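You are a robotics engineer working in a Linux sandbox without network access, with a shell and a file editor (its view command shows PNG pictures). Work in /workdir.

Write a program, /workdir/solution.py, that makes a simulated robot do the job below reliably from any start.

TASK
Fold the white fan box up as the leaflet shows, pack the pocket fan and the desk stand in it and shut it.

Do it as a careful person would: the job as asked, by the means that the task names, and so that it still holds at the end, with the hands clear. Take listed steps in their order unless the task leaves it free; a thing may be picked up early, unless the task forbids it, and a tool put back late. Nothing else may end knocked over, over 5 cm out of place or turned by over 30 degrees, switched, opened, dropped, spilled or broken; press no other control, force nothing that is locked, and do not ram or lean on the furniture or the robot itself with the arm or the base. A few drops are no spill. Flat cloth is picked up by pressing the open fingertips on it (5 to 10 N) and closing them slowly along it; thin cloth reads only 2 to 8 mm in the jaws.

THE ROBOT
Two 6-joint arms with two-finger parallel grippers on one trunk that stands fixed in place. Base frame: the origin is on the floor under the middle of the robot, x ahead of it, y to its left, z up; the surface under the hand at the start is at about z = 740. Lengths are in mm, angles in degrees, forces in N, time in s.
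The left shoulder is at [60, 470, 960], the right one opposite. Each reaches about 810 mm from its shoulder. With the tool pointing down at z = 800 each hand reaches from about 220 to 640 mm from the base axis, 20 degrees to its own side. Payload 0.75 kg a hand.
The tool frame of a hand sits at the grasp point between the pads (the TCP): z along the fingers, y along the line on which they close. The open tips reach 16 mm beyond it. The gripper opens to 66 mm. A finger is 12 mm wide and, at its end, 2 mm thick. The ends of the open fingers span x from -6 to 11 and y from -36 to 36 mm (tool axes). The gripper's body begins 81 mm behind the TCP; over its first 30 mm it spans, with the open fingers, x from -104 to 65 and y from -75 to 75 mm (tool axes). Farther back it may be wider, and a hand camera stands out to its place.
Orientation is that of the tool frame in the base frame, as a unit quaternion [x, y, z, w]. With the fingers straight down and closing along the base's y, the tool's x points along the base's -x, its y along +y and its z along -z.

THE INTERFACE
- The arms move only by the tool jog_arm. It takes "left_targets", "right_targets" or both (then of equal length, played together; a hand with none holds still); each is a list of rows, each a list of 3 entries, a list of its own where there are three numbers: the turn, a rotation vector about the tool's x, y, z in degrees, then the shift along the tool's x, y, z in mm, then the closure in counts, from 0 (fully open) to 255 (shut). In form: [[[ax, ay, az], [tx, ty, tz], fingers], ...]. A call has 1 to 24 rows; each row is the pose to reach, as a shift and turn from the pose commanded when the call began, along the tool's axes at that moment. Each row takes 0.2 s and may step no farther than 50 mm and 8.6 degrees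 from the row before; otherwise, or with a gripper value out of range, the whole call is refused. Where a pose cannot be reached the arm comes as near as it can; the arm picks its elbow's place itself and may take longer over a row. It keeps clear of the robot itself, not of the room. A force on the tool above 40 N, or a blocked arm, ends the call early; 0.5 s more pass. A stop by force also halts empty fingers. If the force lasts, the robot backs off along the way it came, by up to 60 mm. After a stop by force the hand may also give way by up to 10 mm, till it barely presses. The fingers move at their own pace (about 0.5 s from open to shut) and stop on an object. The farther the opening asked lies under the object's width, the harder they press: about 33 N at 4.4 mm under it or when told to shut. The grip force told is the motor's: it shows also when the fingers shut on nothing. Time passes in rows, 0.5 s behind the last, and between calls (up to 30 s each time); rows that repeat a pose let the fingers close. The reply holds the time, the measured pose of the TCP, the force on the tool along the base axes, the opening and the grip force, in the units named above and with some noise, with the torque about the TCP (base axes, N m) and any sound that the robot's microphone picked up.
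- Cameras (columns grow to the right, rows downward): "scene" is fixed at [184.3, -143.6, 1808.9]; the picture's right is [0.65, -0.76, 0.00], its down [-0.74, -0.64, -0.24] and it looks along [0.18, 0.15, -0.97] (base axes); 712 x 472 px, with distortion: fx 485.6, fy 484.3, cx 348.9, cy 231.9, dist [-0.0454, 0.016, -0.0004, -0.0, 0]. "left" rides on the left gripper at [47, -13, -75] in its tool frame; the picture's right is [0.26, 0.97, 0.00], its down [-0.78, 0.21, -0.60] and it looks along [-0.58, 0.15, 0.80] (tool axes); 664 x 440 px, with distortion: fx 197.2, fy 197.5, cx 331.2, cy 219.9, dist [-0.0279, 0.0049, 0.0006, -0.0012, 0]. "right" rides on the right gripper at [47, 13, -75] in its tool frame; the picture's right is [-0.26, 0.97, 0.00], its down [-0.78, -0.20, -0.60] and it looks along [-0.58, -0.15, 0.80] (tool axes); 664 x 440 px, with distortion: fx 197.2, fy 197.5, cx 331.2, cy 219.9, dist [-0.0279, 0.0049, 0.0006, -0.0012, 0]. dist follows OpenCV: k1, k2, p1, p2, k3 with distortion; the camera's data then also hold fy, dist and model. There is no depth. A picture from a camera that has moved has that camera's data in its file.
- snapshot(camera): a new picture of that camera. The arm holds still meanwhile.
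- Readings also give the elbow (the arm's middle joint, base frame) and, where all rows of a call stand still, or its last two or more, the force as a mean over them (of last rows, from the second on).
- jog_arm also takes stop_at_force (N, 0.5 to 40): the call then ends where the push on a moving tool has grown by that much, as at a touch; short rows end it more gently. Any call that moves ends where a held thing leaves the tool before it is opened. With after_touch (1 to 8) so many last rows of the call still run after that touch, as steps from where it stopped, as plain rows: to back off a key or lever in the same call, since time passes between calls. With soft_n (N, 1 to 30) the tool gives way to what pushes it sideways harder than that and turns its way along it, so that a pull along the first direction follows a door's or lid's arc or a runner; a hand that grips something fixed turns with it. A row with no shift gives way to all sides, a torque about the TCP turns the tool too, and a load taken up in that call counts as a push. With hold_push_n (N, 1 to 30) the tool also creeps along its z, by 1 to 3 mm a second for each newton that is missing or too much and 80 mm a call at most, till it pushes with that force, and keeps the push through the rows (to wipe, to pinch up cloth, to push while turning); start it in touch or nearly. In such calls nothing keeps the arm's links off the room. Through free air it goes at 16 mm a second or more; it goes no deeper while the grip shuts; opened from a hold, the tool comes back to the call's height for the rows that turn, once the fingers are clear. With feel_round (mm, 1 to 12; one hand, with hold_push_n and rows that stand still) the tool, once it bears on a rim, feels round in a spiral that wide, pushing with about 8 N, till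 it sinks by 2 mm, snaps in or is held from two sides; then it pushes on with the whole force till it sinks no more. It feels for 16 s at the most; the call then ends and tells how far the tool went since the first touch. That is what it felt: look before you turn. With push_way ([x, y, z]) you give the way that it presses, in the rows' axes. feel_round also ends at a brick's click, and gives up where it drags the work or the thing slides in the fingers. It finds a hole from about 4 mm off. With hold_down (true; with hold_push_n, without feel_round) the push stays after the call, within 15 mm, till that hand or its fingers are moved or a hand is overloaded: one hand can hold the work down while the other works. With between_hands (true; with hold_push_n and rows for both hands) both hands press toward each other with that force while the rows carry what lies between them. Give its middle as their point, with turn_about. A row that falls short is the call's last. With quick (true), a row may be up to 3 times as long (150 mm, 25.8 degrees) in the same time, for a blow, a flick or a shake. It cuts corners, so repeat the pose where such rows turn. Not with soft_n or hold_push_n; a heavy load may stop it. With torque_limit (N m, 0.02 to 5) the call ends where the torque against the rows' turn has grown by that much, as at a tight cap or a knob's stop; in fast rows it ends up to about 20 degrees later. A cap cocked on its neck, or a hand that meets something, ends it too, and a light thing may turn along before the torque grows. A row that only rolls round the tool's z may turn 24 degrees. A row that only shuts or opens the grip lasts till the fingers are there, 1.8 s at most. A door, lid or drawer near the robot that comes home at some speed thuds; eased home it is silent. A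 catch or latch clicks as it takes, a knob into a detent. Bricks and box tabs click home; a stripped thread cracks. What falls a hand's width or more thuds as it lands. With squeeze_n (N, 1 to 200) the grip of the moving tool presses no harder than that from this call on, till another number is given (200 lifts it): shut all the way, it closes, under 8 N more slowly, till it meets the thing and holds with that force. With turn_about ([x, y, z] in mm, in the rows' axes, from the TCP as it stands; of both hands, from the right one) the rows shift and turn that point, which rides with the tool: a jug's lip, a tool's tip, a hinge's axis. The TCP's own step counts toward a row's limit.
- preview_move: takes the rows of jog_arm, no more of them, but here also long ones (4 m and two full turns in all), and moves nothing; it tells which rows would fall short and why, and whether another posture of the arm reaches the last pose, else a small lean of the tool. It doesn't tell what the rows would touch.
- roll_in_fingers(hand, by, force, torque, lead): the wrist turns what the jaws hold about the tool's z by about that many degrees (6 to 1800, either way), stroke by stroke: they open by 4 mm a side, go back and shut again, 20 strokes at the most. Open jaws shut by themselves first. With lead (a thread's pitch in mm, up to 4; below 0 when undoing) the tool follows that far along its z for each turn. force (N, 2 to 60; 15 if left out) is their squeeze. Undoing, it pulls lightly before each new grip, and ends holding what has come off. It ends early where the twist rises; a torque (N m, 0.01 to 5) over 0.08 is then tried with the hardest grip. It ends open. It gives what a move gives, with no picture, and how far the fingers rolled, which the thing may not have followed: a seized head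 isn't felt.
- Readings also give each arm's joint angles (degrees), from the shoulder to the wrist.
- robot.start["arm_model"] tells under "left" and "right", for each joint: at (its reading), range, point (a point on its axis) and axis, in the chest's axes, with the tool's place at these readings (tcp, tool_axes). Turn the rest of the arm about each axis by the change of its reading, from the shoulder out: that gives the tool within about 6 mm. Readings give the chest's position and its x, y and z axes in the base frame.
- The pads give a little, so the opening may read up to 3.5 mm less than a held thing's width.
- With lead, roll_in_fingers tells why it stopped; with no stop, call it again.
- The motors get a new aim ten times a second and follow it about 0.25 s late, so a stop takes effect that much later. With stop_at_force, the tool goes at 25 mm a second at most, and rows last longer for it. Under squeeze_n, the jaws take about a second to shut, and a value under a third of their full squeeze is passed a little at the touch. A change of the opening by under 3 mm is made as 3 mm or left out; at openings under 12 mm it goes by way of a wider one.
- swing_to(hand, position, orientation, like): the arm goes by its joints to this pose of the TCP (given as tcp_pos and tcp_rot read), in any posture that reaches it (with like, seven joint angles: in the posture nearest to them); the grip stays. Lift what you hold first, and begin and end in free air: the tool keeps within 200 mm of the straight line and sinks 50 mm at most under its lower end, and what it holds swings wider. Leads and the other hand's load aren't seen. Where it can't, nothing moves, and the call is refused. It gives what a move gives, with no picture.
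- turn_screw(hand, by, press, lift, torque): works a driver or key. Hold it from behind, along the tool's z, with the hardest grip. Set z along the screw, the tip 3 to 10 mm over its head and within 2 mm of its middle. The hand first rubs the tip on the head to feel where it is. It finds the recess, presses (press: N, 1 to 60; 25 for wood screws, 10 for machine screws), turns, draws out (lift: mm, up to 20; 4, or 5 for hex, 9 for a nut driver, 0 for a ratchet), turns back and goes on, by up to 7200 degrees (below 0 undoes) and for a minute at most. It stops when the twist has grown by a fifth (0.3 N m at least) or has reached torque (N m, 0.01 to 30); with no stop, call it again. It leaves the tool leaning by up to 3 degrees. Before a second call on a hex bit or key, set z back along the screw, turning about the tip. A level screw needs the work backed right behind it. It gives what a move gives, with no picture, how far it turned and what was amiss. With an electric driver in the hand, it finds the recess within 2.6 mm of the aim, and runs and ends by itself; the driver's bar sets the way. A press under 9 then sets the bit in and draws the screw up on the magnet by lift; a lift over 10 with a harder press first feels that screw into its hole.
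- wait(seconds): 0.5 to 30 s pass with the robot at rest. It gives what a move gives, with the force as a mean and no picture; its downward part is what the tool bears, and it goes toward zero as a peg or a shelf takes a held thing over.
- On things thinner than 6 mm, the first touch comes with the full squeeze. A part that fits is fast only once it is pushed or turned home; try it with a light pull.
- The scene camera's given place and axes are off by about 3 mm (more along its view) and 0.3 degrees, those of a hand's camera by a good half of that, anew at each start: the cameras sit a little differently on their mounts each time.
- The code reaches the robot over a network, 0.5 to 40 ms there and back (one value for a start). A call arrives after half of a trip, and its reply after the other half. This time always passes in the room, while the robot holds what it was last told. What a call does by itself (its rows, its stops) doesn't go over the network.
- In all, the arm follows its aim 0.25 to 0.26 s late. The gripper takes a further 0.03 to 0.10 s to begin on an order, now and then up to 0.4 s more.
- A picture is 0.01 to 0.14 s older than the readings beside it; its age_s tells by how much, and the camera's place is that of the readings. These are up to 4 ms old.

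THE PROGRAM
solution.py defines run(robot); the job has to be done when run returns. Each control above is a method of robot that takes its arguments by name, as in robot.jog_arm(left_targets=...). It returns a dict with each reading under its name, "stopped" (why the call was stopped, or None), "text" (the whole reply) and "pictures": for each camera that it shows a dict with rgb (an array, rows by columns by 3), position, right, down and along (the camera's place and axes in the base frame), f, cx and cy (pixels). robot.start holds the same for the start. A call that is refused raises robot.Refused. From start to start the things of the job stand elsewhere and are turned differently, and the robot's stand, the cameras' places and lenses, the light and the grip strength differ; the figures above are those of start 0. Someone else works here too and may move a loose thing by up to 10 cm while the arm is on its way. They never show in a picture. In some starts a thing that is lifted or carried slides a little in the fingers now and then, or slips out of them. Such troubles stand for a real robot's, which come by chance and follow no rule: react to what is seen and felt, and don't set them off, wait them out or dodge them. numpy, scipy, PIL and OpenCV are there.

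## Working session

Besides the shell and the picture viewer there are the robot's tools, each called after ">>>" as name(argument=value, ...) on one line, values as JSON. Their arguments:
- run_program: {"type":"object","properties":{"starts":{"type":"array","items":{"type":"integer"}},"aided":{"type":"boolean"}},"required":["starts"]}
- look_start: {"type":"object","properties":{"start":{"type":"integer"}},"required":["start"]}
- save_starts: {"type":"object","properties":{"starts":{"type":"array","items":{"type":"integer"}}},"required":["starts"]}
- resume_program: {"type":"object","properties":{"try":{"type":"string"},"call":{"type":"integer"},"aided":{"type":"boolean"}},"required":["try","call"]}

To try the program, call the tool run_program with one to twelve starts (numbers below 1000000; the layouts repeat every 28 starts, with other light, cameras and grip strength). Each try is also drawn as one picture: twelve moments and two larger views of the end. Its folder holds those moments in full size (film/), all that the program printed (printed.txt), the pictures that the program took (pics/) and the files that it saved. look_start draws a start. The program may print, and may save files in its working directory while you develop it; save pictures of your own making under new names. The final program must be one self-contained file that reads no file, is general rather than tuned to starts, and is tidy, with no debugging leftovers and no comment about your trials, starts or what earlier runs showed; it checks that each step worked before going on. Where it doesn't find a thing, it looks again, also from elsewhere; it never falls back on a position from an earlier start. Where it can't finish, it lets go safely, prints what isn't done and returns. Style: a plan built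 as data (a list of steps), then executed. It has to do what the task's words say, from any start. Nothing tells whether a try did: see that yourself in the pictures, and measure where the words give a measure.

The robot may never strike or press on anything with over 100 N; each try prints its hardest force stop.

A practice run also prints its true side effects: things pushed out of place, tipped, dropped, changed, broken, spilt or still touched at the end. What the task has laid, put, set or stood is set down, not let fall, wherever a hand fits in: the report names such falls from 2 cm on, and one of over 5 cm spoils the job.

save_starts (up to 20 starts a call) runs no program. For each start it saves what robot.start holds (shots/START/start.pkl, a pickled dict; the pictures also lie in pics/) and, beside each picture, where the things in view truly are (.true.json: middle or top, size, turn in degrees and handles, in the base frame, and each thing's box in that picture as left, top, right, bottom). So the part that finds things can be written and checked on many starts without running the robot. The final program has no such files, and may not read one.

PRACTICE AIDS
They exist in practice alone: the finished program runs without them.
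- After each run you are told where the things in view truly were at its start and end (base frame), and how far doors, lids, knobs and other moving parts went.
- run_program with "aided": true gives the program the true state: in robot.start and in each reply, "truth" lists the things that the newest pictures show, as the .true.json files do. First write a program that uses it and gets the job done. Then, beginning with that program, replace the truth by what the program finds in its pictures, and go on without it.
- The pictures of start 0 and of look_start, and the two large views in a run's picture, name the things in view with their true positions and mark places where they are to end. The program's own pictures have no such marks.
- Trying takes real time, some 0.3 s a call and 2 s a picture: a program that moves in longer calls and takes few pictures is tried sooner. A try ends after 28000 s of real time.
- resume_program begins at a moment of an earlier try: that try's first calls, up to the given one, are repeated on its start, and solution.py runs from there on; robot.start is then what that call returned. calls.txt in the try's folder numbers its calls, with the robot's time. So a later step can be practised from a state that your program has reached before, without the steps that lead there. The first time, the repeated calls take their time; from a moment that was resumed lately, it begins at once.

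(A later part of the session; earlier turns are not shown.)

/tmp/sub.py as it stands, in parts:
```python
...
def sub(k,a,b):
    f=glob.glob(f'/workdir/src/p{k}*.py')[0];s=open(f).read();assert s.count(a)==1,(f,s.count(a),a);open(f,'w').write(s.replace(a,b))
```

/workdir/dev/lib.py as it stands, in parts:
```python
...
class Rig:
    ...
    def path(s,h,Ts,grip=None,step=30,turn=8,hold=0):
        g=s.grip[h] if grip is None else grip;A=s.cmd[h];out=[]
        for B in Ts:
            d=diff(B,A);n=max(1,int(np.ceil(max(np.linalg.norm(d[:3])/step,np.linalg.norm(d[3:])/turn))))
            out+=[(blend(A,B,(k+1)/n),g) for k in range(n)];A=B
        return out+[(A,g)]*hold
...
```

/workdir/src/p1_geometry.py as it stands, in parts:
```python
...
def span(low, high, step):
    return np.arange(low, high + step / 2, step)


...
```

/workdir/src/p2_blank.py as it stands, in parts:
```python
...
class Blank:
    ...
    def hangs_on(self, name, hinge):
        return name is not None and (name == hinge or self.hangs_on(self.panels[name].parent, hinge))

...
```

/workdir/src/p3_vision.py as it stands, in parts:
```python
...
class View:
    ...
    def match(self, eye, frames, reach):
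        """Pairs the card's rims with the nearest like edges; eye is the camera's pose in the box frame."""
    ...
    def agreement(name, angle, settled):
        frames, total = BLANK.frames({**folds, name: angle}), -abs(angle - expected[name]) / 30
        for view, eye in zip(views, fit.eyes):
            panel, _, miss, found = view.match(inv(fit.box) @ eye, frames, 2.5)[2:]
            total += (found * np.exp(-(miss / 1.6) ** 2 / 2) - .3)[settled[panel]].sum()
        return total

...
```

```bash
cd /workdir; cat src/p5*.py src/p7*.py; cat dev/harness.py dev/newlib.py dev/sub.py dev/ev.py dev/look.py dev/v
```

```text
# ---------------------------------------------------------------- what is known of the work

PARKED = {hand: pose([310, SIDE[hand] * 400, TABLE + 230], attitude(-15 * SIDE[hand], 12)) for hand in HANDS}
# Poses of the left hand (x, y, height, facing, lean, roll) from which its camera sees the flat blank.
CALIBRATION_POSES = [(330, 200, 130, -90, 0, 0), (400, 160, 90, -50, 20, 30), (330, 60, 130, -90, 20, -50),
                     (440, 40, 110, -45, 35, -30), (320, -30, 110, -80, 30, 40), (300, 120, 90, -120, 10, 0)]
# Poses of the left hand (x, y, facing) from which its camera sees its half of the table.
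LOOKOUTS = [(310, 400, -15), (450, 380, 0), (400, 300, -80), (400, 480, -90)]


class Job(Hands):
    """The hands with what the cameras have shown: the box's place and folds, the fan and the stand."""

    def __init__(self, robot):
        super().__init__(robot)
        self.folds, self.fixed, self.peaks = dict.fromkeys(BLANK.hinges, 0.), {'rim'}, {}
        self.places, self.first_x, self.attempt = {}, None, 0
        self.scene_error, self.calibrated = np.eye(4), False
        self.casts = {camera: [] for camera in ('scene',) + HANDS}

    def eye_of(self, camera, picture, angles=None):
        return camera_pose(picture) @ self.scene_error if camera == 'scene' else self.arms[camera].eye(angles)

    def snap(self, camera):
        picture = self.call('snapshot', camera=camera)['pictures'][camera]
        self.casts[camera].append(colour_cast(picture))
        return View(camera, picture, self.eye_of(camera, picture), np.median(self.casts[camera], 0))

    def fix(self, **folds):
        """Notes folds that a catch holds; they are not looked for again."""
        self.folds.update(folds)
        self.fixed.update(folds)

    def park(self):
        for hand in HANDS:
            self.swing(hand, PARKED[hand])

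    def look_out(self, hand, k):
        x, y, facing = LOOKOUTS[k]
        self.go(np.eye(4), step=45, **{hand: [pose([x, SIDE[hand] * y, TABLE + 230], attitude(SIDE[hand] * facing, 12))]})
        return self.snap(hand)

    def search_box(self, views):
        places = grid(span(220, 580, 14), span(-260, 260, 14), span(-60, 60, 6))
        score, place = search(views, ('white', 'wood'), *BLANK.footprint(self.folds), places)
        if score < .2:
            raise Trouble('the box was not found')
        self.box = level(*place)

    def calibrate(self, sightings):
        """Fits the joints' offsets and the cameras' errors to (view, joint readings) of the flat blank."""
        box, seen = self.box, []
        for view, angles in sightings:
            view.eye = self.eye_of(view.camera, view.picture, angles)
            fit = fit_card([view], box, self.folds, [1e-3] * 3, {}, [(30, 30, 30, 10, 10, 10)], (40, 25, 15, 8, 4, 2.5, 2.5))
            if fit.found > 60 and fit.share > .55:
                spread = np.linalg.inv(fit.knowledge[-6:, -6:]) + np.diag([.4] * 3 + [.08] * 3) ** 2
                seen.append((view, angles, inv(box) @ fit.eyes[0], np.linalg.cholesky(np.linalg.inv(spread)).T))
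        doubt = np.r_[50, 50, 20, 3, 3, 5, .3, .3, .3, [1, 1, 1, 2, 2, 2.5, .3, .3, .3, .2, .2, .2] * 2]

        def misfit(x):
            self.box, self.scene_error = box @ level(*x[:3], z=0), twist(x[3:9])
            for arm, own in zip(self.arms.values(), x[9:].reshape(2, 12)):
                arm.offsets, arm.mount_error = own[:6], twist(own[6:])
            return np.concatenate([x / doubt] + [
                weight @ gap(inv(self.box @ eye) @ self.eye_of(view.camera, view.picture, angles), np.eye(4))
                for view, angles, eye, weight in seen])

        solution = least_squares(misfit, np.zeros(len(doubt)), x_scale=doubt, loss='soft_l1', f_scale=3, max_nfev=12)
        good = np.linalg.norm(misfit(solution.x)[len(doubt):].reshape(-1, 6), axis=1) < 10
        return all(sum(ok for ok, (view, *_) in zip(good, seen) if view.camera == hand) >= 5 for hand in HANDS)

    def survey(self, changed=(), hands=HANDS, behind=110):
        """Looks at the box from the front and from behind, and finds it anew if it is not where it was."""
        changed = [name for name in changed if name not in self.fixed]
        for last in (False, True):
            stand = level(*np.clip(place_of(self.box), (300, -120, -20), (440, 150, 20)))
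            self.go(step=40, **{hand: [self.risen(hand, 150), Aim(inv(self.box) @ stand @ pose(
                [0, 110 if hand == 'left' else -behind, 170], attitude(-90 * SIDE[hand], 27)), OPEN)] for hand in hands})
            views = [self.snap(camera) for camera in ('scene', *hands)]
            fit = read_card(views, self.box, self.folds, changed, self.fixed)
            if fit.share < .6:
                known = self.box
                self.search_box(views)
                other = read_card(views, self.box, self.folds, changed, self.fixed)
                fit, self.box = max(fit, other, key=lambda f: f.found), known
            shift = np.linalg.norm(gap(fit.box, self.box)[:2])
            if fit.share > .45 and fit.found > 100:
                self.box, self.folds = fit.box, fit.folds
                if shift < 30 or last:
                    return views
        raise Trouble('the box does not look as it should')

    def glance(self, hand):
        """Corrects the box's place by the camera of a hand that is about to touch it."""
        fit = fit_card([self.snap(hand)], self.box, self.folds, (6, 6, 2), {}, [(.5, .5, .5, .1, .1, .1)])
        if fit.share < .45 and fit.found > 10:
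            raise Trouble('the box is no longer where it was')
        if fit.found > 50:
            self.box = fit.box

    def locate(self, name, hand):
        """Finds the fan or the stand on the table, from more and more places till it shows well."""
        places = grid(span(170, 730, 10), span(-650, 650, 10), THINGS[name].turns)
        card = apply(self.box, BLANK.footprint(self.folds)[0])
        if name == 'stand':
            places = places[cKDTree(card[:, :2]).query(places[:, :2])[0] > 25]
        views = []
        for looker, k in [(looker, k) for looker in (hand, OTHER[hand]) for k in range(len(LOOKOUTS))]:
            views.append(self.look_out(looker, k))
            score, place = find_thing(views + [self.snap('scene')] * (k == 0), name, places)
            if score > .7:
                self.places[name] = place
                return
        raise Trouble(f'the {name} was not found')


def get_bearings(job):
    """Finds the blank, calibrates both arms on it, and finds the fan and the stand."""
    job.park()
    scene = job.snap('scene')
    job.search_box([scene] + [job.look_out(hand, 2) for hand in HANDS if job.attempt])
    job.box = read_card([scene], job.box, job.folds).box
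    job.first_x = job.first_x or job.box[0, 3]
    sightings = [(scene, None)]
    for hand in HANDS:
        arm, s, own = job.arms[hand], SIDE[hand], []
        for x, y, z, facing, lean, roll in CALIBRATION_POSES:
            position = [x, s * y + np.clip(job.box[1, 3] - 30, -150, 120) / 2, TABLE + z]
            job.go(np.eye(4), step=45, **{hand: [pose(position, attitude(s * facing, lean) @ turn([0, 0, s * roll]))]})
            own.append((job.snap(hand), arm.angles))
        job.go(np.eye(4), step=45, **{hand: [PARKED[hand]]})
        arm.mount = fit_mount([view for view, _ in own], arm.mount)
        sightings += own
    if not (job.calibrate(sightings) or job.calibrate(sightings)):
        raise Trouble('the pictures of the blank do not agree')
    job.locate('fan', 'left')
    job.locate('stand', 'right')
    job.calibrated = True


# ---------------------------------------------------------------- the plan

FAR, NEAR, EARS = Station(332, -8, 15, 12, 4), Station(422, -8, 4, 10, 4), Station(395, -7, 4, 14, 4)
FRONT, TURNED, FREE = Station(395, -7, 25, 16, 7), Station(400, 10, 6, 16, 4), Station(395, 6, 25, 25, 10)

# wanted: the range that each hinge is to end in; a step is tried again till they do, and may at last miss by slack.
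Step = namedtuple('Step', 'what action station wanted slack', defaults=(None, {}, 0))


def ear_step(name):
    return Step(f'fold the {name} in', partial(fold_ear, name=name), EARS, {name: (78, 100)}, 8)


def panel_step(what, name, station, low, high, slack):
    return Step(what, partial(fold_panel, name=name), station, {name: (low, high)}, slack)


PLAN = [
    Step('find the blank, the fan and the stand', get_bearings),
    Step('make room for the blank', make_room),
    panel_step('fold the far side up', 'far side', FAR, 85, 100, 4),
    panel_step('fold the near side up', 'near side', NEAR, 85, 100, 4),
    *[ear_step(f'{end} {wall} ear') for wall in ('front', 'back') for end in ('far', 'near')],
    *[Step(f'square the {name}', partial(square_side, name=name), FRONT, {name: (84, 100)}, 3)
      for name in ('far side', 'near side')],
    panel_step('lift the inner wall', 'inner', FRONT, 22, 100, 4),
    Step('fold the front wall up', raise_front, FRONT, {'front': (35, 100)}, 5),
    Step('crease the inner wall', crease_inner, FRONT, {'front': (35, 100), 'inner': (46, 100)}, 6),
    Step('roll the inner wall over till its tabs click', roll_front, FRONT, {'front': (85, 95), 'rim': (85, 95), 'inner': (85, 95)}),
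    panel_step('fold the far wing in', 'far wing', FRONT, 89, 130, 3),
    panel_step('fold the near wing in', 'near wing', TURNED, 89, 130, 3),
    panel_step('crease the flap', 'flap', FREE, 46, 75, 6),
    Step('pack the fan', pack_fan, FREE),
    Step('pack the stand', partial(pack, name='stand')),
    Step('lift the back wall', raise_back, None, {'back': (16, 100)}, 4),
    Step('shut the lid', shut_lid, None, {'back': (80, 100), 'lid': (84, 105)})]
TRIES = 4


def let_go(job):
    """Takes the load off both hands, opens them, draws them back and parks them."""
    def relax(hand):
        return [pushing(0, 0, 0)] + [Aim(width=min(job.arms[hand].width + 15, OPEN))] * 3

    def draw_back(hand):
        return [job.aimed(hand) @ pose([0, 0, -np.clip(130 - job.aimed(hand)[2, 3], 0, 80)])]

    for path in (relax, draw_back, lambda hand: [job.risen(hand, 170)]):
        for hands in (HANDS, HANDS[:1], HANDS[1:]):
            with suppress(Trouble):
                job.go(step=12, squeeze=200, **{hand: path(hand) for hand in hands})
                if hands == HANDS:
                    break
    for hand in HANDS:
        with suppress(Trouble):
            job.swing(hand, PARKED[hand])


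def as_wanted(job, step, slack=0):
    return all(low - slack <= job.folds[name] <= high + slack for name, (low, high) in step.wanted.items())


def carry_out(job, step):
    """Does a step and looks at the outcome, again if need be; returns what is amiss in the end."""
    amiss, behind = None, 270 if any(BLANK.hangs_on(name, 'back') for name in step.wanted) else 110
    for job.attempt in range(TRIES):
        try:
            if amiss and job.calibrated:
                job.survey(list(step.wanted), behind=behind)
            if step.wanted and as_wanted(job, step):
                return None
            if step.station:
                bring_to(job, step.station)
            step.action(job)
            job.survey(list(step.wanted), behind=behind)
            if as_wanted(job, step, step.slack * (job.attempt > 1)):
                return None
            amiss = ', '.join(f'the {name} stands at {job.folds[name]:.0f} degrees' for name in step.wanted)
        except Trouble as trouble:
            amiss = str(trouble)
            let_go(job)
    return amiss


def run(robot):
    job = Job(robot)
    for number, step in enumerate(PLAN):
        amiss = carry_out(job, step)
        if amiss:
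            print(f'Could not {step.what}: {amiss}.')
            print('Not done: ' + '; '.join(later.what for later in PLAN[number:]) + '.')
            break
    else:
        print('The box is folded, packed and shut.')
    let_go(job)
"""Dev wrapper: runs src/p*.py with logging, saved states and pictures."""
import sys,os,traceback;sys.path.insert(0,'/workdir/dev')
from newlib import *
class Proxy:
    def __init__(s,robot,n=0):
        s.robot=robot;s.start=robot.start;s.Refused=robot.Refused;s.n=n;s.out=open('out.txt','a',buffering=1);s.job=None;s.truth={};s.seen={};s.log=[];s.tags=[]
        s.note(robot.start)
    def say(s,*a):print(s.n,*a,file=s.out)
    def note(s,r):
        for t in r.get('truth') or []:s.truth[t['name']]=t
    def __getattr__(s,k):
        def f(**a):
            try:r=getattr(s.robot,k)(**a)
            except s.Refused as e:s.say('!! refused',k,str(e)[:200]);raise
            s.n+=1;s.note(r);s.last=r
            for l in r['text'].split('\n'):
                if not l.startswith(('left_','right_','time','chest','left joints','right joints','taken','stops so')) and l.strip():s.say('>>',l[:200])
            return r
        return f
    def tline(s):
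        tr=list(s.truth.values());o=[];b=s.truth.get('white fan box')
        if not b:return ''
        o.append('| %d,%d,%d,%d'%(*b['centre'],truth_of(tr,'white fan box')[2])+(f" tilt{b['tilt']}" if b['tilt'] else ''))
        for n,a in truth_folds(tr).items():
            if abs(a-s.seen.get(n,0))>=1.5:o.append(f'{short(n)}={a:.0f}');s.seen[n]=a
        for n in('pocket fan','desk stand'):
            if n in s.truth:
                c=np.array(s.truth[n]['centre'])
                if np.abs(c-s.seen.get(n,0)).max()>3:o.append(f"{n.split()[1]}@{c.astype(int)}{s.truth[n]['yaw']:.0f}"+(f" tilt{s.truth[n]['tilt']}" if s.truth[n]['tilt'] else ''));s.seen[n]=c
        return ' '.join(o)
def instrument(m,P):
    f=lambda x,p=0:','.join(f'{v:.{p}f}' for v in x)
    def where():
        st=[x for x in traceback.extract_stack() if '/src/p' in x.filename and x.filename.split('/')[-1][1] in '567' and x.name not in('go','press','<lambda>','<listcomp>')]
        return f'{st[-1].name}:{st[-1].lineno}' if st else ''
    call=m.Hands.call
    def call2(s,control,**a):
        r=call(s,control,**a)
        if control!='snapshot':
            I=m.inv(s.box);hs=[h for h in m.HANDS if h+'_targets' in a or a.get('hand')==h]
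            P.say('.',where(),*[f"{h[0]}:{f((I@s.arms[h].tip())[:3,3],1)} e{f(-I[:3,:3]@s.arms[h].lag(),1)} w{s.arms[h].width:.0f} p{f(I[:3,:3]@s.arms[h].push)} F{f(I[:3,:3]@r[h+'_ft_force'])}" for h in hs],P.tline())
        return r
    m.Hands.call=call2
    snap=m.Job.snap
    def snap2(s,c):
        v=snap(s,c);p=dict(v.picture);p['rgb']=cv2.imencode('.png',p['rgb'])[1]
        os.makedirs('shots',exist_ok=True)
        pickle.dump(dict(n=P.n,cam=c,pic=p,eye=v.eye,cast=np.median(s.casts[c],0),box=s.box,folds=dict(s.folds),truth=list(P.truth.values()),where=where(),angles={h:a.angles for h,a in s.arms.items()},places=dict(s.places)),open(f'shots/{P.n:04d}.pkl','wb'))
        return v
    m.Job.snap=snap2
    def fits(name):
        g=getattr(m,name)
        def h(*a,**k):
            r=g(*a,**k);P.fit=r;return r
        setattr(m,name,h)
    fits('fit_card')
    def wrap(name):
        g=getattr(m.Job,name)
        def h(s,*a,**k):
            B=s.box
            try:return g(s,*a,**k)
            finally:
                tr=list(P.truth.values());tb=truth_of(tr,'white fan box');tf=truth_folds(tr);ch=a[0] if name=='survey' and a else []
                P.say(name,a[0] if name!='survey' else '',f(m.place_of(s.box),1),'d',f(m.place_of(m.inv(B)@s.box),1),f'n{P.fit.found} s{P.fit.share:.2f}','err '+f(m.place_of(s.box)-tb,1) if tb is not None else '',
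                      *([f"{short(n)}{'*'*(n in ch)}={v:.0f}"+(f'/{tf[n]:.0f}' if n in tf else '') for n,v in s.folds.items() if n in ch or abs(v-tf.get(n,v))>3] if name=='survey' else []))
        setattr(m.Job,name,h)
    wrap('survey');wrap('glance')
    ft=m.find_thing
    def ft2(v,n,p):
        r=ft(v,n,p);t=truth_of(list(P.truth.values()),{'fan':'pocket fan','stand':'desk stand'}[n]);P.say('find',n,len(v),f'{r[0]:.2f}',f(r[1]),'' if t is None else 'true '+f(t));return r
    m.find_thing=ft2
    cal=m.Job.calibrate
    def cal2(s,x):
        r=cal(s,x);P.say('cal',r,*[f(a.offsets,1) for a in s.arms.values()]);return r
    m.Job.calibrate=cal2
    ti=m.Trouble.__init__
    def ti2(s,*a):
        ti(s,*a)
        if not any(x.name=='reaches' for x in traceback.extract_stack()):P.say('!! trouble',where(),*a)
    m.Trouble.__init__=ti2
def main(robot,resume=None,first=0,last=99,exp=None):
    m=load();n=0
    os.system('cat /workdir/src/p*.py > program.py')
    if resume:
        st=pickle.load(open(glob.glob(f'/workdir/runs/{resume}*/state{first}.pkl')[0],'rb'));n=st['n']
    P=Proxy(robot,n);instrument(m,P)
    if resume:job=m.Job.__new__(m.Job);job.__dict__.update(st['job']);job.robot=P;job.__dict__.setdefault('fixed',{'rim'});P.truth={**st['truth'],**P.truth}
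    else:job=m.Job(P)
    def keep(k):pickle.dump(dict(n=P.n,truth=P.truth,job={a:b for a,b in job.__dict__.items() if a!='robot'}),open(f'state{k}.pkl','wb'))
    try:
        if exp:return exp(m,job,P)
        for k,step in list(enumerate(m.PLAN))[first:last+1]:
            keep(k);P.say(f'== {k} {step.what}');amiss=m.carry_out(job,step)
            if amiss:P.say('!! FAILED',amiss);break
        else:keep(k+1);P.say('== DONE')
        if last==99:m.let_go(job)
    except Exception:P.say('!! CRASH',traceback.format_exc()[-900:])
import sys,glob,pickle,json,time
import numpy as np,cv2
np.set_printoptions(precision=1,suppress=True,linewidth=200)
def load(parts='1234567'):
    import types
    m=types.ModuleType('job');sys.modules['job']=m
    for f in sorted(glob.glob('/workdir/src/p*.py')):
        if f.split('/')[-1][1] in parts:exec(compile(open(f).read(),f,'exec'),m.__dict__)
    return m
TRUTH={'front wall':'front','wall top':'rim','inner wall':'inner','back wall':'back','lid':'lid','lid flap':'flap'}
for a,b in(('left','far'),('right','near')):
    TRUTH.update({a+' side':b+' side',a+' front ear':b+' front ear',a+' back ear':b+' back ear',a+' lid wing':b+' wing'})
def truth_folds(tr):return {TRUTH[t['name'][14:]]:t['now'] for t in tr or [] if t['name'][14:] in TRUTH and 'now' in t}
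def truth_of(tr,n):
    t=[t for t in tr or [] if t['name']==n]
    return np.array([*t[0]['centre'][:2],(t[0]['yaw']+(180 if 'box' in n else 0)+180)%360-180]) if t else None
def short(n):
    w=n.split()
    return n if len(w)==1 else w[0][0].upper()+''.join(x[0] for x in w[1:])
def sheet(ims,out='/tmp/m.png',cols=3):
    h=max(i.shape[0] for i in ims);w=max(i.shape[1] for i in ims);W=np.zeros((h*((len(ims)+cols-1)//cols),w*cols,3),np.uint8)
    for k,i in enumerate(ims):W[h*(k//cols):h*(k//cols)+i.shape[0],w*(k%cols):w*(k%cols)+i.shape[1]]=i
    cv2.imwrite(out,W[...,::-1])
def overlay(m,v,eye,box,folds,S=2,size=(640,400),edges=True,tag=''):
    im=cv2.resize(v.picture['rgb'],None,fx=S,fy=S,interpolation=cv2.INTER_CUBIC)
    if edges:
        for p in v.edges[False]:
            y,x=int(p[1]*S+S/2),int(p[0]*S+S/2)
            if 0<=y<im.shape[0] and 0<=x<im.shape[1]:im[y,x]=(0,0,255)
    pts,loc,pan,n,miss,found=v.match(m.inv(box)@eye,m.BLANK.frames(folds),2.5);px=v.project(loc)
    for p,f in zip(px,found):cv2.circle(im,(int(p[0]*S+S/2),int(p[1]*S+S/2)),1,(0,200,0) if f else(255,0,0),-1)
    c=(px.max(0)+px.min(0))/2*S if len(px) else np.array(im.shape[1::-1])/2
    im=cv2.getRectSubPix(im,size,tuple(map(float,c)))
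    if v.camera!='scene':im=im[::-1,::-1].copy()
    cv2.putText(im,tag,(4,14),0,.5,(255,255,0));return im
import glob
def sub(k,a,b):
    f=glob.glob(f'/workdir/src/p{k}*.py')[0];s=open(f).read();assert s.count(a)==1,(f,s.count(a),a);open(f,'w').write(s.replace(a,b))
"""offline re-run of the surveys' fold scans"""
import sys,re;sys.path.insert(0,'/workdir/dev')
from look import *
LONG={short(n):n for n in m.BLANK.hinges}
def surveys(pats):
    for pat in pats:
      for d in sorted(glob.glob(f'/workdir/runs/{pat}*')):
        have={int(f[-8:-4]) for f in glob.glob(d+'/shots/*.pkl')}
        for l in open(d+'/out.txt'):
            if ' survey ' in l and '*=' in l and ' . ' not in l:
                n=int(l.split()[0]);ns=[k for k in(n-2,n-1,n) if k in have];ch=[LONG[x] for x in re.findall(r'(\w+)\*=',l)]
                yield d.split('/')[-1],ns,ch
def get(run,ns):
    ds=[shot(run,n) for n in ns]
    while ds[0]['cam']!='scene':ds=ds[1:]
    return ds
if __name__=='__main__':
    errs={};t0=time.time()
    for run,ns,ch in surveys(sys.argv[1:]):
        ds=get(run,ns);d=ds[0];tf=truth_folds(ds[-1]['truth']);fixed={'rim'}|({'front','inner'} if d['folds']['rim']>=89 else set());ch=[c for c in ch if c not in fixed]
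        if not ch:continue
        F=dict(d['folds'])
        for n in F:
            if n not in ch and abs(F[n]-tf.get(n,F[n]))>25 and n not in fixed and 'ear' not in n:F[n]=tf[n]
        if hasattr(m,'scanned'):ch=m.scanned(ch,F)
        fit=m.read_card([x['view'] for x in ds],d['box'],F,ch,fixed)
        for c in ch:
            e=fit.folds[c]-tf.get(c,np.nan)+((fit.folds['rim']-tf.get('rim',0)) if c=='inner' else 0);errs.setdefault(short(c),[]).append(e)
            if abs(e)>6:print(run,ns[-1],c,f'prior {F[c]:.0f} got {fit.folds[c]:.0f} true {tf[c]:.0f} n{fit.found} s{fit.share:.2f}')
    for k,e in errs.items():e=np.array(e);e=e[np.abs(e)<=6];print(f'{k}:{len(e)} {e.mean():.1f}+-{e.std():.1f}',end='  ')
    print(f'\n{time.time()-t0:.0f}s')
"""look.py RUN n... : pictures of a harness run; 'n+' overlays a fresh fit with all true folds as prior"""
import sys;sys.path.insert(0,'/workdir/dev')
from newlib import *
m=load()
def shot(run,n):
    fs=sorted(glob.glob(f'/workdir/runs/{run}*/shots/*.pkl'));f=min(fs,key=lambda f:abs(int(f[-8:-4])-n));d=pickle.load(open(f,'rb'))
    d['pic']['rgb']=cv2.imdecode(d['pic']['rgb'],1);d['view']=m.View(d['cam'],d['pic'],d['eye'],d['cast']);return d
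if __name__=='__main__':
    ims=[]
    for a in sys.argv[2:]:
        d=shot(sys.argv[1],int(a.rstrip('+')));v=d['view'];tag=f"{d['n']} {d['cam']} {d['where']}"
        if a[-1]=='+':
            F={**d['folds'],**truth_folds(d['truth'])};fit=m.fit_card([v],d['box'],F,(10,10,4),{},[(1,1,1,.15,.15,.15)])
            ims.append(overlay(m,v,fit.eyes[0],fit.box,F,tag=tag,size=(664,440)))
        else:
            im=v.picture['rgb'][:440,:664].copy() if d['cam']=='scene' else v.picture['rgb'][::-1,::-1].copy();cv2.putText(im,tag,(4,14),0,.5,(255,255,0));ims.append(im)
    sheet(ims,cols=min(3,len(ims)) if len(ims)!=4 else 2)
#!/bin/bash
# dev/v [RUNPREFIX] [FROM TO] : summary lines, or all lines of calls FROM..TO
cd /workdir
if [ -z "$1" -o "$1" = - ]; then p=$(ls -d runs/*_start* | tail -1 | cut -d/ -f2 | cut -d_ -f1); else p=$1; fi
for d in runs/$p*; do echo "## $d"
if [ -n "$2" ]; then awk -v a=$2 -v b=$3 '$1>=a && $1<=b' $d/out.txt | cut -c1-230
else grep -v ' \. ' $d/out.txt | grep -Ev "${X:-^[0-9]+ (glance|find)}" | sed -E 's/survey  [-0-9.,]+ d [-0-9.,]+ /sv /' | cut -c1-200; fi; done
```

```bash
cd /workdir; cat src/p6*.py
```

```text
# ---------------------------------------------------------------- holding and sliding the blank

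def hold(job, hand, u, v, lean=30, force=22, width=6, height=CARD):
    """Presses the card down with one hand's fingertips."""
    def at(z, lean):
        return finger_at((u, v, height + z), attitude(-90 * SIDE[hand], lean))

    lean = job.lean_for(hand, lean, lambda lean: (at(0, lean), at(110, lean)))
    job.go(**{hand: [at(110, lean)]})
    job.glance(hand)
    job.go(**{hand: [Aim(at(80, lean), width), at(25, lean)]})
    job.go(step=8, **{hand: [at(6, lean), at(0, lean), pushing(0, 0, -force / 2), pushing(0, 0, -force)]})


def slide(job, goal, force=10):
    """Slides the blank over the table to goal, under the fingertips of both hands."""
    spots = {'left': 10 if job.folds['inner'] > 7 else 150, 'right': -195}
    skew = np.tan(np.radians(np.clip(place_of(job.box)[2], -35, 35))) / 2

    def at(hand, z, lean):
        return finger_at((skew * spots[hand], spots[hand], CARD + z), attitude(-90 * SIDE[hand], lean))

    leans = {hand: job.lean_for(hand, 10, lambda lean: [frame @ at(hand, z, lean) for frame in (job.box, goal) for z in (0, 110)],
                                np.eye(4)) for hand in HANDS}
    job.go(**{hand: [at(hand, 110, leans[hand])] for hand in HANDS})
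    job.glance('left')
    job.go(**{hand: [Aim(at(hand, 80, leans[hand]), 20), at(hand, 25, leans[hand])] for hand in HANDS})
    job.go(step=8, **{hand: [at(hand, 6, leans[hand]), at(hand, 0, leans[hand]), pushing(0, 0, -force / 2),
                             pushing(0, 0, -force)] for hand in HANDS})
    paths = {}
    for hand in HANDS:
        tips = [blend(job.box, goal, t) @ job.aimed(hand) for t in np.linspace(0, 1, 11)]
        pulls = [.8 * force * (B - A)[:2, 3] / max(np.linalg.norm((B - A)[:2, 3]), .6) for A, B in zip(tips, tips[1:])]
        paths[hand] = [Aim(T, None, (*pull, -force)) for T, pull in zip(tips[1:], pulls)]
    job.go(np.eye(4), step=12, rest=2, **paths)
    job.box = goal
    job.go(**{hand: [pushing(0, 0, -force)] for hand in HANDS})
    job.lift_off(*HANDS)


Station = namedtuple('Station', 'x yaw below above turned')


def bring_to(job, station):
    """Slides the box to where a step is in reach, but no nearer to the table's edge than is safe."""
    place = max(station.x, min(job.first_x - 95, 365)), 30, station.yaw
    for leeway in (0, 3, 6, 15):
        dx, dy, dyaw = place_of(job.box) - place
        if max(-dx - station.below, dx - station.above, abs(dy) - 20, 2 * (abs(dyaw) - station.turned)) <= leeway:
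            return
        slide(job, level(*place))
        job.survey()
    raise Trouble('the blank does not slide to its place')


# ---------------------------------------------------------------- bending a flat panel up

# A crease's frame has x outward along the flat panel; the hand faces along its y (way = 1) or against it.
Crease = namedtuple('Crease', 'place length hand way pinch bend holder rest_angle')
Pinch = namedtuple('Pinch', 'along lean roll')
Bend = namedtuple('Bend', 'along lean ramp peak most dwell')
CREASES = {
    'far side': Crease((126.5, 0, 0), 53.2, 'left', -1, Pinch(35, 25, 30), Bend(35, 30, 6, 148, 10, 10), (-45, -17), 88),
    'near side': Crease((-126.5, 0, 180), 53.2, 'left', 1, Pinch(-45, 0, 30), Bend(-35, 15, 6, 148, 9, 10), (45, -17), 88),
    'inner': Crease((0, 123.9, 90), 51.6, 'left', -1, Pinch(30, 0, 30), Bend(-30, 5, 10, 90, 16, 4), (-30, -12, 38), 35),
    'far wing': Crease((122, -191, 0), 45, 'right', 1, Pinch(0, 15, 34), Bend(0, 15, 10, 172, 8, 4), (0, 0, 15), 97),
    'near wing': Crease((-122, -191, 180), 45, 'right', -1, Pinch(0, 15, 34), Bend(0, 15, 10, 172, 8, 4), (0, 0, 15), 97),
    'flap': Crease((0, -235.2, -90), 44.5, 'right', 1, Pinch(0, 15, 34), Bend(0, 15, 10, 100, 14, 4), (0, 0, 15), 53)}
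SPRING_SET = .575


def pinch_up(job, crease):
    """Pinches a flat panel between its edge and a finger pressed on its neighbour, and rolls it up a little."""
    hand, arm, (along, lean, roll) = crease.hand, job.arms[crease.hand], crease.pinch

    def go(*aims, **options):
        job.go(job.box @ level(*crease.place, z=0), **options, **{hand: aims})

    def at(tilt, x, z, width, lean):
        return finger_at((x, along, z), turn([0, tilt, 0]) @ attitude(90 * crease.way, lean), crease.way, width)

    x = crease.length + 6 - OPEN
    at = partial(at, lean=job.lean_for(hand, lean, lambda lean: (at(2.5, x, 95, OPEN, lean), at(-roll, x, 0, 50, lean)),
                                       job.box @ level(*crease.place, z=0)))
    go(Aim(at(2.5, x, 95, OPEN), OPEN))
    job.glance(hand)
    go(at(2.5, x, 25, OPEN))
    go(at(2.5, x, 10, OPEN), step=8)
    job.settle(hand)
    go(at(2.5, x, CARD, OPEN), pushing(0, 0, -6), step=3)
    go(Aim(None, crease.length + 1, (-3, 0, -6)), rest=3, squeeze=30)
    width = arm.width
    x = (inv(job.box @ level(*crease.place, z=0)) @ arm.tip())[0, 3] - width / 2
    try:
        go(Aim(at(2.5, x, CARD, width), None, (0, 0, -12)), pushing(0, 0, -20))
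        job.grip(hand, crease.length - 8, squeeze=14)
        go(*[Aim(at(tilt, x, CARD, width), None, (-2, 0, -20)) for tilt in (-8, -roll)], swing=4)
        job.wait(2)
        go(at(-.75 * roll, x, CARD, width), at(-roll / 2, x, CARD, width), pushing(0, 0, 0), step=6, swing=5)
    except Slipped:
        pass
    go(*[Aim(at(-roll / 2, x - 8, 6, OPEN), OPEN, (0, 0, 0))] * 3, at(-roll / 2, x - 8, 25, OPEN), at(0, x - 8, 70, OPEN),
       step=4, squeeze=200)


def bend_over(job, crease, angle, peak):
    """Bends a panel that stands at angle on to peak with the outer finger, and keeps it there a while."""
    hand, length, (along, lean, ramp, _, most, dwell) = crease.hand, crease.length, crease.bend

    def go(*aims, **options):
        job.go(job.box @ level(*crease.place, z=0), **options, **{hand: aims})

    def at(x, z, lean):
        return finger_at((x, along, z), turn([0, ramp, 0]) @ attitude(90 * crease.way, lean), -crease.way)

    def under(angle, force=2.5, depth=15):
        (c, s), pad = unit(angle), unit(85 - ramp)
        if angle < 85 - ramp:
            edge = np.array([length * c + HALF * s, HALF + length * s - HALF * c])
            point = edge - pad * min(depth, (edge[1] - 2) / pad[1])
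        else:
            point = (length - depth) * c + HALF * s, HALF + (length - depth) * s - HALF * c
        push = -s - np.interp(angle, [35, 65], [2.8, 0]), 0, c * np.interp(angle, [30, 60], [.3, 1])
        return Aim(at(*point), None, force * np.array(push))

    at = partial(at, lean=job.lean_for(hand, lean, lambda lean: [at(length + 10, z, lean) for z in (0, 95)],
                                       job.box @ level(*crease.place, z=0)))
    outside, low, first = (length + 10, 2.5, 8) if angle < 55 else (length * unit(angle)[0] + 28, length - 15, 66)
    go(Aim(at(outside, 95), OPEN))
    job.glance(hand)
    go(at(outside, low + 18))
    go(at(outside, low), step=6)
    go(*[under(a) for a in span(first, 66, 6)], step=5)
    go(*[under(a) for a in np.linspace(66, peak, 11)], step=8, rest=1)
    job.press_on(hand, most, 2)
    for _ in range(dwell // 2):
        job.press_on(hand, most, 1)
        job.wait(1.3)
    clear = max(22, length * unit(SPRING_SET * peak - 15)[0] + 12)
    go(*[under(a, 0) for a in np.linspace(peak, 75, 7)], at(clear, length - 15), at(clear, length + 30), step=14)


def fold_panel(job, name):
    crease = CREASES[name]
    hold(job, OTHER[crease.hand], *crease.holder)
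    if job.folds[name] < 7:
        pinch_up(job, crease)
        job.folds[name] = 13
        job.survey([name], [crease.hand], behind=270)
        if job.folds[name] < 7:
            raise Trouble(f'the {name} did not come up from the table')
    peak = job.peaks.get(name, crease.bend.peak)
    if name in job.peaks and job.folds[name] > crease.rest_angle / 2:
        peak = min(peak + (crease.rest_angle - job.folds[name]) / SPRING_SET, peak + 20, 176)
    bend_over(job, crease, job.folds[name], peak)
    job.peaks[name], job.folds[name] = peak, crease.rest_angle
    job.lift_off(OTHER[crease.hand])


# ---------------------------------------------------------------- the ears and the side walls

def fold_ear(job, name, peak=147, radius=43, height=17):
    """Swings an ear of a standing side wall inward with the corner of the outer finger."""
    su, sv = 1 if 'far' in name else -1, 1 if 'front' in name else -1
    hand = 'left' if sv > 0 else 'right'

    def at(angle, lean, z=height, off=HALF, force=0):
        (c, s), width = unit(angle), np.interp(angle, [-30, 0, 45], [OPEN, 44, 34])
        R = attitude(-sv * (90 - su * np.interp(angle, [70, 155], [0, 55])), lean)
        point = np.array([su * (127.5 - radius * s + off * c), sv * (60.7 + radius * c + off * s), z])
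        return Aim(pose(point - R[:, 1] * su * sv * width / 2 + R[:, 0] * TIP_HALF, R), width,
                   (-su * c * force, -sv * s * force, 0))

    first = int(np.clip(job.folds[name] - 3, -33, -15))
    hold(job, OTHER[hand], -45 * su, -17 * sv)
    at = partial(at, lean=job.lean_for(hand, 22, lambda lean: [at(first, lean, 110, 16).pose] + [
        at(a, lean).pose for a in (first, 45, 90, peak)]))
    job.go(**{hand: [at(first, z=110, off=16)]})
    job.glance(hand)
    job.go(**{hand: [at(first, z=68, off=16)]})
    job.go(step=12, **{hand: [at(first, off=16)]})
    peak += 6 * job.attempt
    job.go(step=7, **{hand: [at(a, force=1.5 * (a > 0)) for a in (*range(first, peak - 8, 15), peak)]})
    job.press_on(hand, 8)
    job.wait(3)
    job.go(step=12, **{hand: [at(a) for a in (135, 120, 100, 80)] + [at(75, off=12), at(75, z=90, off=12)]})
    job.folds[name] = 85
    job.go(**{hand: [pose([0, 130 * sv, 150], attitude(-90 * sv, 27))]})
    job.lift_off(OTHER[hand])


def square_side(job, name):
    """Pushes a side wall upright again, as folding its ears leaves it leaning outward."""
    su = 1 if 'far' in name else -1

    def at(u, z, lean):
        return Aim(finger_at((su * u, 35, z), attitude(-90, lean), su, 60), 60)

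    hold(job, 'right', -45 * su, -17)
    at = partial(at, lean=job.lean_for('left', 30, lambda lean: [at(150, z, lean).pose for z in (39, 100)]))
    job.go(left=[at(150, 100)])
    job.glance('left')
    job.go(step=10, left=[at(150, 39)])
    job.go(step=4, rest=3, left=[at(123 - 2 * job.attempt, 39)])
    job.go(step=8, left=[at(145, 39), at(145, 90)])
    job.folds[name] = 89
    job.go(left=[pose([0, 130, 150], attitude(-90, 27))])
    job.lift_off('right')


# ---------------------------------------------------------------- the rolled front wall

RIM_V, RIM_Z = 60.8, 55.9


def on_inner(front, rim, inner, r):
    """(v, z) of the point on the inner wall's under side that is r from its crease, and the way it bends."""
    angle = front + rim + inner
    point = (64.1, HALF) + 53.1 * unit(front) + 6.7 * unit(front + rim) + r * unit(angle) + HALF * unit(angle - 90)
    return point, angle


def inner_edge(job):
    return on_inner(job.folds['front'], job.folds['rim'], job.folds['inner'], 54.6)[0]


def raise_front(job, u=30):
    """Bends the front wall up against the ears with the outer finger under the creased inner wall."""
    def at(v, z, push=(0, 0)):
        return Aim(finger_at((u, v, z), attitude(0, 5, -27), 1), OPEN, np.r_[0, push])

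    def under(front):
        point, angle = on_inner(front, 5, 72, 10)
        return at(*point, np.interp(front, [0, 30, 90], [11, 9, 8]) * unit(angle + 75))

    hold(job, 'right', *CREASES['inner'].holder)
    v, z = inner_edge(job)
    job.go(left=[at(v + 12, 110)])
    job.glance('left')
    job.go(step=12, left=[at(v + 12, z + 5), at(v + 4, z - 8), at(140, 10), at(130, 10)])
    job.follow(5, left=[under(front) for front in (0, 8, 16, 26, 38, 50, 62, 74, 83, 87)])
    job.go(step=10, left=[under(front)._replace(push=(0, 0, 0)) for front in (75, 60, 48)] + [at(125, 55), at(135, 115)])
    job.folds['front'] = 45
    job.lift_off('right')


def on_wall(v, z, push=(0, 0), width=OPEN):
    """The left hand astride the front wall, with its inner fingertip at (v, z)."""
    return Aim(finger_at((30, v, z), attitude(0, 5), -1, width), width, np.r_[0, push])


def lay_inner_over(job, last):
    """Pushes the front wall up by the inner wall and bends that over the ears; returns the aims it went through."""
    front, rim, inner = (job.folds[name] for name in ('front', 'rim', 'inner'))
    stages = [(front, 0, inner, 1), (62, 2, inner + 4, 2), (74, 3, inner + 10, 3), (84, 5, inner + 18, 4),
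              (86, 6, inner + 28, 5)] + [(88, 9, angle, 6) for angle in span(last - 22, last, 11) if angle > inner + 32]
    path = []
    for front, give, inner, force in stages:
        (v, z), angle = on_inner(front, rim + give, inner, 40)
        path.append(on_wall(v + 2 * unit(angle)[1], z, force * unit(angle + 85)))
    hold(job, 'right', *CREASES['inner'].holder)
    outside = max(inner_edge(job)[0] + 18, 130)
    job.go(left=[on_wall(outside, 125)])
    job.glance('left')
    job.go(left=[on_wall(outside, path[0].pose[2, 3])])
    job.follow(4, 6, left=path)
    return [on_wall(outside, 125)] + path


def crease_inner(job):
    """Bends the inner wall well over once, so that its crease gives way first when the wall is rolled."""
    path = lay_inner_over(job, 100)
    job.wait(4)
    job.go(step=10, left=[aim._replace(push=(0, 0, 0)) for aim in path[::-1]])
    job.folds.update(front=50, inner=55)
    job.lift_off('right')


def roll_front(job):
    """Rolls the inner wall down behind the ears, pinches it against the front wall and presses its tabs home."""
    def closing(rim, inner, force):
        (v, z), angle = on_inner(90, rim, inner, 42)
        return on_wall(v, z, force * unit(angle + 75), min(OPEN, 76 - v))

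    if job.folds['front'] < 80:
        lay_inner_over(job, 114)
        job.folds['rim'] = 25
        path = [closing(*k) for k in ((13, 120, 6), (13, 132, 7), (18, 136, 12), (30, 132, 16), (42, 128, 19), (52, 125, 21))]
        held = job.aimed('right')
        job.follow(4, left=path, right=[Aim(held, None, np.array([0, -.7 * aim.push[1], -22])) for aim in path])
    else:
        hold(job, 'right', *CREASES['inner'].holder)
        job.go(left=[on_wall(25, 100)])
        job.go(step=10, left=[on_wall(25, 10)])
    job.grip('left', 0, squeeze=28, rest=7)
    job.arms['left'].aim = job.arms['left'].angles
    job.go(rest=6, squeeze=13, left=[pushing(0, 0, 0)], right=[pushing(0, 0, -10)])
    if not 5 < job.arms['left'].width < 14:
        raise Trouble('the inner wall is not pinched against the front wall')
    job.folds.update(front=90, rim=58, inner=121)
    press_tabs_home(job)


def press_tabs_home(job):
    """With the left hand pinching the rolled wall, presses on its top, at last with both hands."""
    def right_at(z, v=59.5):
        return Aim(pose([-65, v, z], attitude(90, 18, -20)), 0)

    def press(right, left):
        job.go(rest=3, right=[pushing(0, 0, -right)], left=[pushing(0, 0, -left)])

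    clicks = job.clicks
    job.lift_off('right', height=80)
    job.go(right=[right_at(95, -10)._replace(width=OPEN)])
    job.glance('right')
    job.go(right=[right_at(80, -10), right_at(76)])
    job.go(step=6, right=[right_at(66), right_at(59)])
    for forces in ((10, 8), (18, 16), (24, 21), (27, 25), (29, 27), (29, 27), (29, 27)):
        if job.clicks == clicks:
            press(*forces)
    if job.clicks == clicks:
        raise Trouble('the tabs did not click home')
    job.fix(front=90, rim=90, inner=90)
    job.go(left=[pushing(0, 0, 0)])
    job.grip('left', 30)
    job.go(step=12, left=[job.risen('left', 70), Aim(pose([55, RIM_V, 70], attitude(0, 5)), 0)], rest=2)
    job.go(step=5, left=[pose([55, RIM_V, RIM_Z], attitude(0, 5))])
    for forces in ((25, 12), (27, 20)):
        press(*forces)
    job.lift_off(*HANDS)


# ---------------------------------------------------------------- packing

# The hand, where it grips along the thing and how high, the width there, the thing's u in the box,
# and how far the folding needs the table on that hand's side.
Packing = namedtuple('Packing', 'hand grip_at height width u room')
PACKING = {'fan': Packing('left', 12, 6, 30, 29, 250), 'stand': Packing('right', 0, 5, 46, -86, 290)}
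PACKED_V = -7


def take(job, name):
    """Grips a thing where it lies; returns the hand's pose in the thing's frame."""
    (hand, grip_at, height, width, *_), arm = PACKING[name], job.arms[PACKING[name].hand]

    def grasp_at(lean):
        return pose([grip_at, 0, height], attitude(facing - job.places[name][2], lean))

    job.locate(name, hand)
    for _ in range(4):
        place = job.places[name]
        facing = wrap(place[2] + 20, 90) - 20 if name == 'fan' else 20
        lean = job.lean_for(hand, 15, lambda lean: [pose([0, 0, z]) @ grasp_at(lean) for z in (0, 110)], level(*place))
        job.go(np.eye(4), **{hand: [Aim(pose([*(-45 * unit(facing)), 110]) @ level(*place) @ grasp_at(lean), OPEN)]})
        near = place + grid(span(-130, 130, 10), span(-130, 130, 10), THINGS[name].turns)
        score, job.places[name] = find_thing([job.snap(hand)], name, near)
        if score < .5:
            raise Trouble(f'the {name} is no longer where it was')
        if np.abs(job.places[name] - place)[:2].max() < 12:
            break
    grasp, frame = grasp_at(lean), level(*job.places[name])
    job.go(frame, **{hand: [pose([0, 0, z]) @ grasp for z in (90, 40)]})
    job.go(frame, step=10, **{hand: [grasp]})
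    job.grip(hand, 0, squeeze=25, rest=7)
    if abs(arm.width - width + 1.5) > 5:
        raise Trouble(f'the {name} is not between the fingers')
    return grasp


def set_down(job, name, goal):
    """Lowers a held thing till it stands, lets it go and lifts the hand; goal is the hand's pose."""
    hand, width = PACKING[name].hand, PACKING[name].width
    if job.arms[hand].width < width - 8:
        raise Slipped(f'the {name} has slipped out')
    job.go(step=8, **{hand: [pose([0, 0, 1]) @ goal, pushing(0, 0, -4)]})
    job.go(rest=3, squeeze=200, **{hand: [Aim(None, width + 12, (0, 0, 0))]})
    job.go(step=15, **{hand: [pose([0, 0, 80]) @ goal]})


def make_room(job):
    """Moves the fan and the stand outward if they lie where the blank is to be folded."""
    for name, (hand, *_, room) in PACKING.items():
        if (SIDE[hand] * outline_of(name, job.places[name])[:, 1]).min() < room:
            grasp = take(job, name)
            x, _, yaw = job.places[name]
            job.places[name] = np.array([np.clip(x, 330, 480), SIDE[hand] * 390, yaw])
            goal = inv(job.box) @ level(*job.places[name]) @ grasp
            job.go(step=15, **{hand: [job.risen(hand, grasp[2, 3] + 12), pose([0, 0, 12]) @ goal]})
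            set_down(job, name, goal)


def pack(job, name):
    hand = PACKING[name].hand
    job.go(np.eye(4), step=45, **{OTHER[hand]: [PARKED[OTHER[hand]]]})
    grasp = take(job, name)
    yaw = 180 * (grasp[0, 0] > 0) if name == 'fan' else -place_of(grasp)[2] + 180
    goal = level(PACKING[name].u, PACKED_V, yaw, CARD) @ grasp
    job.go(step=15, **{hand: [job.risen(hand, 85)]})
    job.go(step=20, **{hand: [pose([0, 0, 75]) @ goal]})
    job.glance(hand)
    set_down(job, name, goal)


def pack_fan(job):
    pack(job, 'fan')
    views = job.survey()
    near = place_of(job.box) + grid(span(-100, 100, 10), span(-100, 100, 10), THINGS['fan'].turns)
    score, place = find_thing(views, 'fan', near)
    u, v, _ = apply(inv(job.box), outline_of('fan', place)).T
    if score < .5 or u.min() < -60 or u.max() > 116 or v.min() < -58 or v.max() > 44:
        raise Trouble('the fan does not lie in its place in the box')


# ---------------------------------------------------------------- shutting

def on_lid(back, lid, r, depth):
    """(v, z) of the point r along the lid from its crease and depth toward its inside, and that inward way."""
    inward = unit(90 - back - lid)
    return (-64.1, HALF) + 52.9 * unit(180 - back) + r * unit(180 - back - lid) + depth * inward, inward


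def hold_rim(job):
    hold(job, 'left', -10, RIM_V + 1, lean=50, force=18, width=30, height=RIM_Z - 1)


def raise_back(job, peak=65):
    """Takes the near wing and lifts the lid by it, so that the back wall stays bent a little."""
    def at(back, depth=15, width=None, force=0):
        point, inward = on_lid(back, 0, 46 + (depth - 15) * min(1, 55 / depth) - 3, depth)
        lean = min(job.folds['near wing'], 102) - 90
        R = turn([-back, 0, 0]) @ turn([0, lean, 0]) @ attitude(90, 35)
        return Aim(pose([-122 + depth * np.tan(np.radians(lean)), *point], R), width, (0, *(force * inward)))

    hold_rim(job)
    back = job.folds['back']
    job.go(right=[at(back, 110, OPEN)])
    job.glance('right')
    job.go(right=[at(back, 55, 28)])
    job.go(step=8, right=[at(back, 15)])
    job.grip('right', 0, squeeze=25, rest=5)
    job.go(step=8, swing=4, rest=2, right=[at(a, force=2.5) for a in span(back + 5, peak + 5 * job.attempt, 5)])
    job.wait(8)
    job.go(step=10, right=[at(a) for a in np.linspace(peak, .55 * peak, 4)])
    job.grip('right', 28)
    job.go(step=15, right=[at(.55 * peak, 55), at(.55 * peak, 90)])
    job.folds['back'] = 25
    job.go(step=12, left=[pushing(0, 0, 0), job.risen('left', 120)])


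def behind_lid(back, lid, r, push=(0, 0), lean=55):
    """The right hand's fingertips on the outside of the lid; under its end while it is still low."""
    R = attitude(90, lean)
    if back + lid < 58:
        point = on_lid(back, lid, 119.6, -HALF)[0] + 30 * unit(lean - 103) + 9.4 * R[1:, 0]
    else:
        point = on_lid(back, lid, r, -HALF - TIP_HALF * abs(unit(180 - back - lid - lean)[1]))[0]
    return Aim(pose([-10, *point], R), 40, np.r_[0, push])


def before_flap(opening, flap, force=0, off=0, lean=45):
    """The left hand's fingertips on the flap of a lid that stands open by an angle."""
    way = opening - flap
    out = HALF + 1 + off + TIP_HALF * abs(unit(way + lean)[1])
    point = on_lid(90, 90 - opening, 118.2, 0)[0] + 30 * unit(way) + out * unit(way + 90)
    return Aim(pose([-10, *point], attitude(-90, lean)), 40, np.array([0, -force, 0]))


def shut_lid(job):
    """Pushes the back wall up and the lid over, bends the flap in behind the front wall and presses the lid down."""
    def left_at(v, z):
        return pose([-10, v, z], attitude(-90, 50))

    back, lid, flap = (job.folds[name] for name in ('back', 'lid', 'flap'))
    hold_rim(job)
    start = behind_lid(back, lid, 82).pose
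    job.go(right=[Aim(pose([0, v, z]) @ start, 40) for v, z in ((-70, 150), (-70, 0), (-12, 0))])
    job.go(step=10, right=[behind_lid(a, lid, np.interp(a + lid, [58, 90], [82, 55]), (2, 0)) for a in np.linspace(back, 90, 9)])
    job.go(step=8, right=[behind_lid(90, a, 55, 4.3 * unit(-a)) for a in np.linspace(max(lid, 8), 50, 6)])
    job.go(step=12, left=[pushing(0, 0, 0), left_at(75, 68), left_at(105, 95), left_at(105, 140), before_flap(40, flap, off=18)])
    stages = [(40, flap), (40, 70), (40, 82), (40, 94), (39, 104), (38, 112), (36, 114), (32, 114), (28, 113), (24, 111),
              (20, 109), (16, 107)]
    forces = [np.clip(6 * (bent - flap), 0, 260) / 28 * unit(bent - opening)[1] for opening, bent in stages]
    job.follow(7, left=[before_flap(*stage, force) for stage, force in zip(stages, forces)],
               right=[behind_lid(90, 90 - stage[0], 55, (1.5 + .7 * force, -3.5)) for stage, force in zip(stages, forces)])
    job.go(step=5, left=[pushing(0, 0, 0), left_at(75, 70), left_at(110, 100)], right=[pushing(0, 0, -5)])
    job.go(step=4, right=[behind_lid(90, 92, 55, (0, -8), 45)])
    job.go(rest=3, right=[pushing(0, 0, -18)])
    job.lift_off('right', height=150)
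    job.folds.update(back=89, lid=93, flap=86)
    job.wait(5)
```

```bash
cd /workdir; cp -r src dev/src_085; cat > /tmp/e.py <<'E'
import sys;sys.path.insert(0,'/workdir/dev')
from sub import sub
sub(3,'''    def agreement(name, angle, settled):
        frames, total = BLANK.frames({**folds, name: angle}), -abs(angle - expected[name]) / 30
        for view, eye in zip(views, fit.eyes):
            panel, _, miss, found = view.match(inv(fit.box) @ eye, frames, 2.5)[2:]
            total += (found * np.exp(-(miss / 1.6) ** 2 / 2) - .3)[settled[panel]].sum()
        return total

    for i, name in enumerate(changed):
        settled = ~BLANK.carried[:, [BLANK.hinges.index(later) for later in changed[i + 1:]]].any(1)
        angles = span(-39 if 'ear' in name else 0, 120, 3)
        folds[name] = max(angles, key=lambda angle: agreement(name, angle, settled))
''','''    def agreement(name, angle):
        own = np.array([BLANK.hangs_on(panel, name) and not any(
            BLANK.hangs_on(panel, other) for other in changed if not BLANK.hangs_on(name, other)) for panel in BLANK.names])
        frames, total = BLANK.frames({**folds, name: angle}), -abs(angle - expected[name]) / 12
        for view, eye in zip(views, fit.eyes):
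            panel, _, miss, found = view.match(inv(fit.box) @ eye, frames, 2.5)[2:]
            total += (found * np.exp(-(miss / 1.6) ** 2 / 2) - .3)[own[panel]].sum()
        return total

    for name in changed:
        folds[name] = max(span(-40 if 'ear' in name else 0, 120, 2), key=partial(agreement, name))
''')
sub(3,'''def read_card(views''','''def scanned(changed, fixed):
    """The hinges to look for after a step: those it bent and the ears that ride on them."""
    return [name for name in BLANK.hinges if name not in fixed and
            (name in changed or 'ear' in name and BLANK.panels[name].parent in changed)]


def read_card(views''')
sub(5,"changed = [name for name in changed if name not in self.fixed]","changed = scanned(changed, self.fixed)")
E
python3 /tmp/e.py; sed -i 's/ch=m.scanned(ch,F)/ch=m.scanned(ch,fixed)/' dev/ev.py; ulimit -v 2500000; export OMP_NUM_THREADS=1; timeout 550 python3 dev/ev.py '08[1-5]'
```

```text
082_start21 518 inner prior 92 got 1 true 87 n669 s0.83
082_start21 522 inner prior 8 got 8 true 87 n614 s0.80
082_start21 568 inner prior 121 got 32 true 86 n566 s0.80
084_start21 794 near wing prior 98 got 81 true 98 n482 s0.81
085_start16 681 back prior 25 got 6 true -0 n766 s0.90
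085_start3 149 near back ear prior 1 got 2 true -11 n682 s0.89
085_start3 784 back prior 89 got 47 true 41 n125 s0.19
085_start3 784 lid prior 93 got 57 true 14 n125 s0.19
085_start3 797 back prior 89 got 96 true 41 n117 s0.17
085_start3 797 lid prior 93 got 118 true 14 n117 s0.17
085_start3 810 back prior 89 got 96 true 41 n111 s0.16
085_start3 810 lid prior 93 got 120 true 14 n111 s0.16
085_start3 823 back prior 89 got 96 true 41 n102 s0.15
085_start3 823 lid prior 93 got 120 true 14 n102 s0.15
Fs:21 0.5+-0.6  Ffe:24 -0.1+-0.7  Fbe:24 -0.1+-0.5  Ns:14 -0.1+-0.4  Nfe:17 -0.3+-0.7  Nbe:17 -0.3+-0.4  inner:18 -0.8+-1.5  front:14 0.3+-2.1  Fw:8 -0.0+-0.5  Nw:16 0.6+-1.8  flap:12 -0.4+-2.0  back:6 -0.5+-2.0  lid:1 -3.0+-0.0  
170s
```

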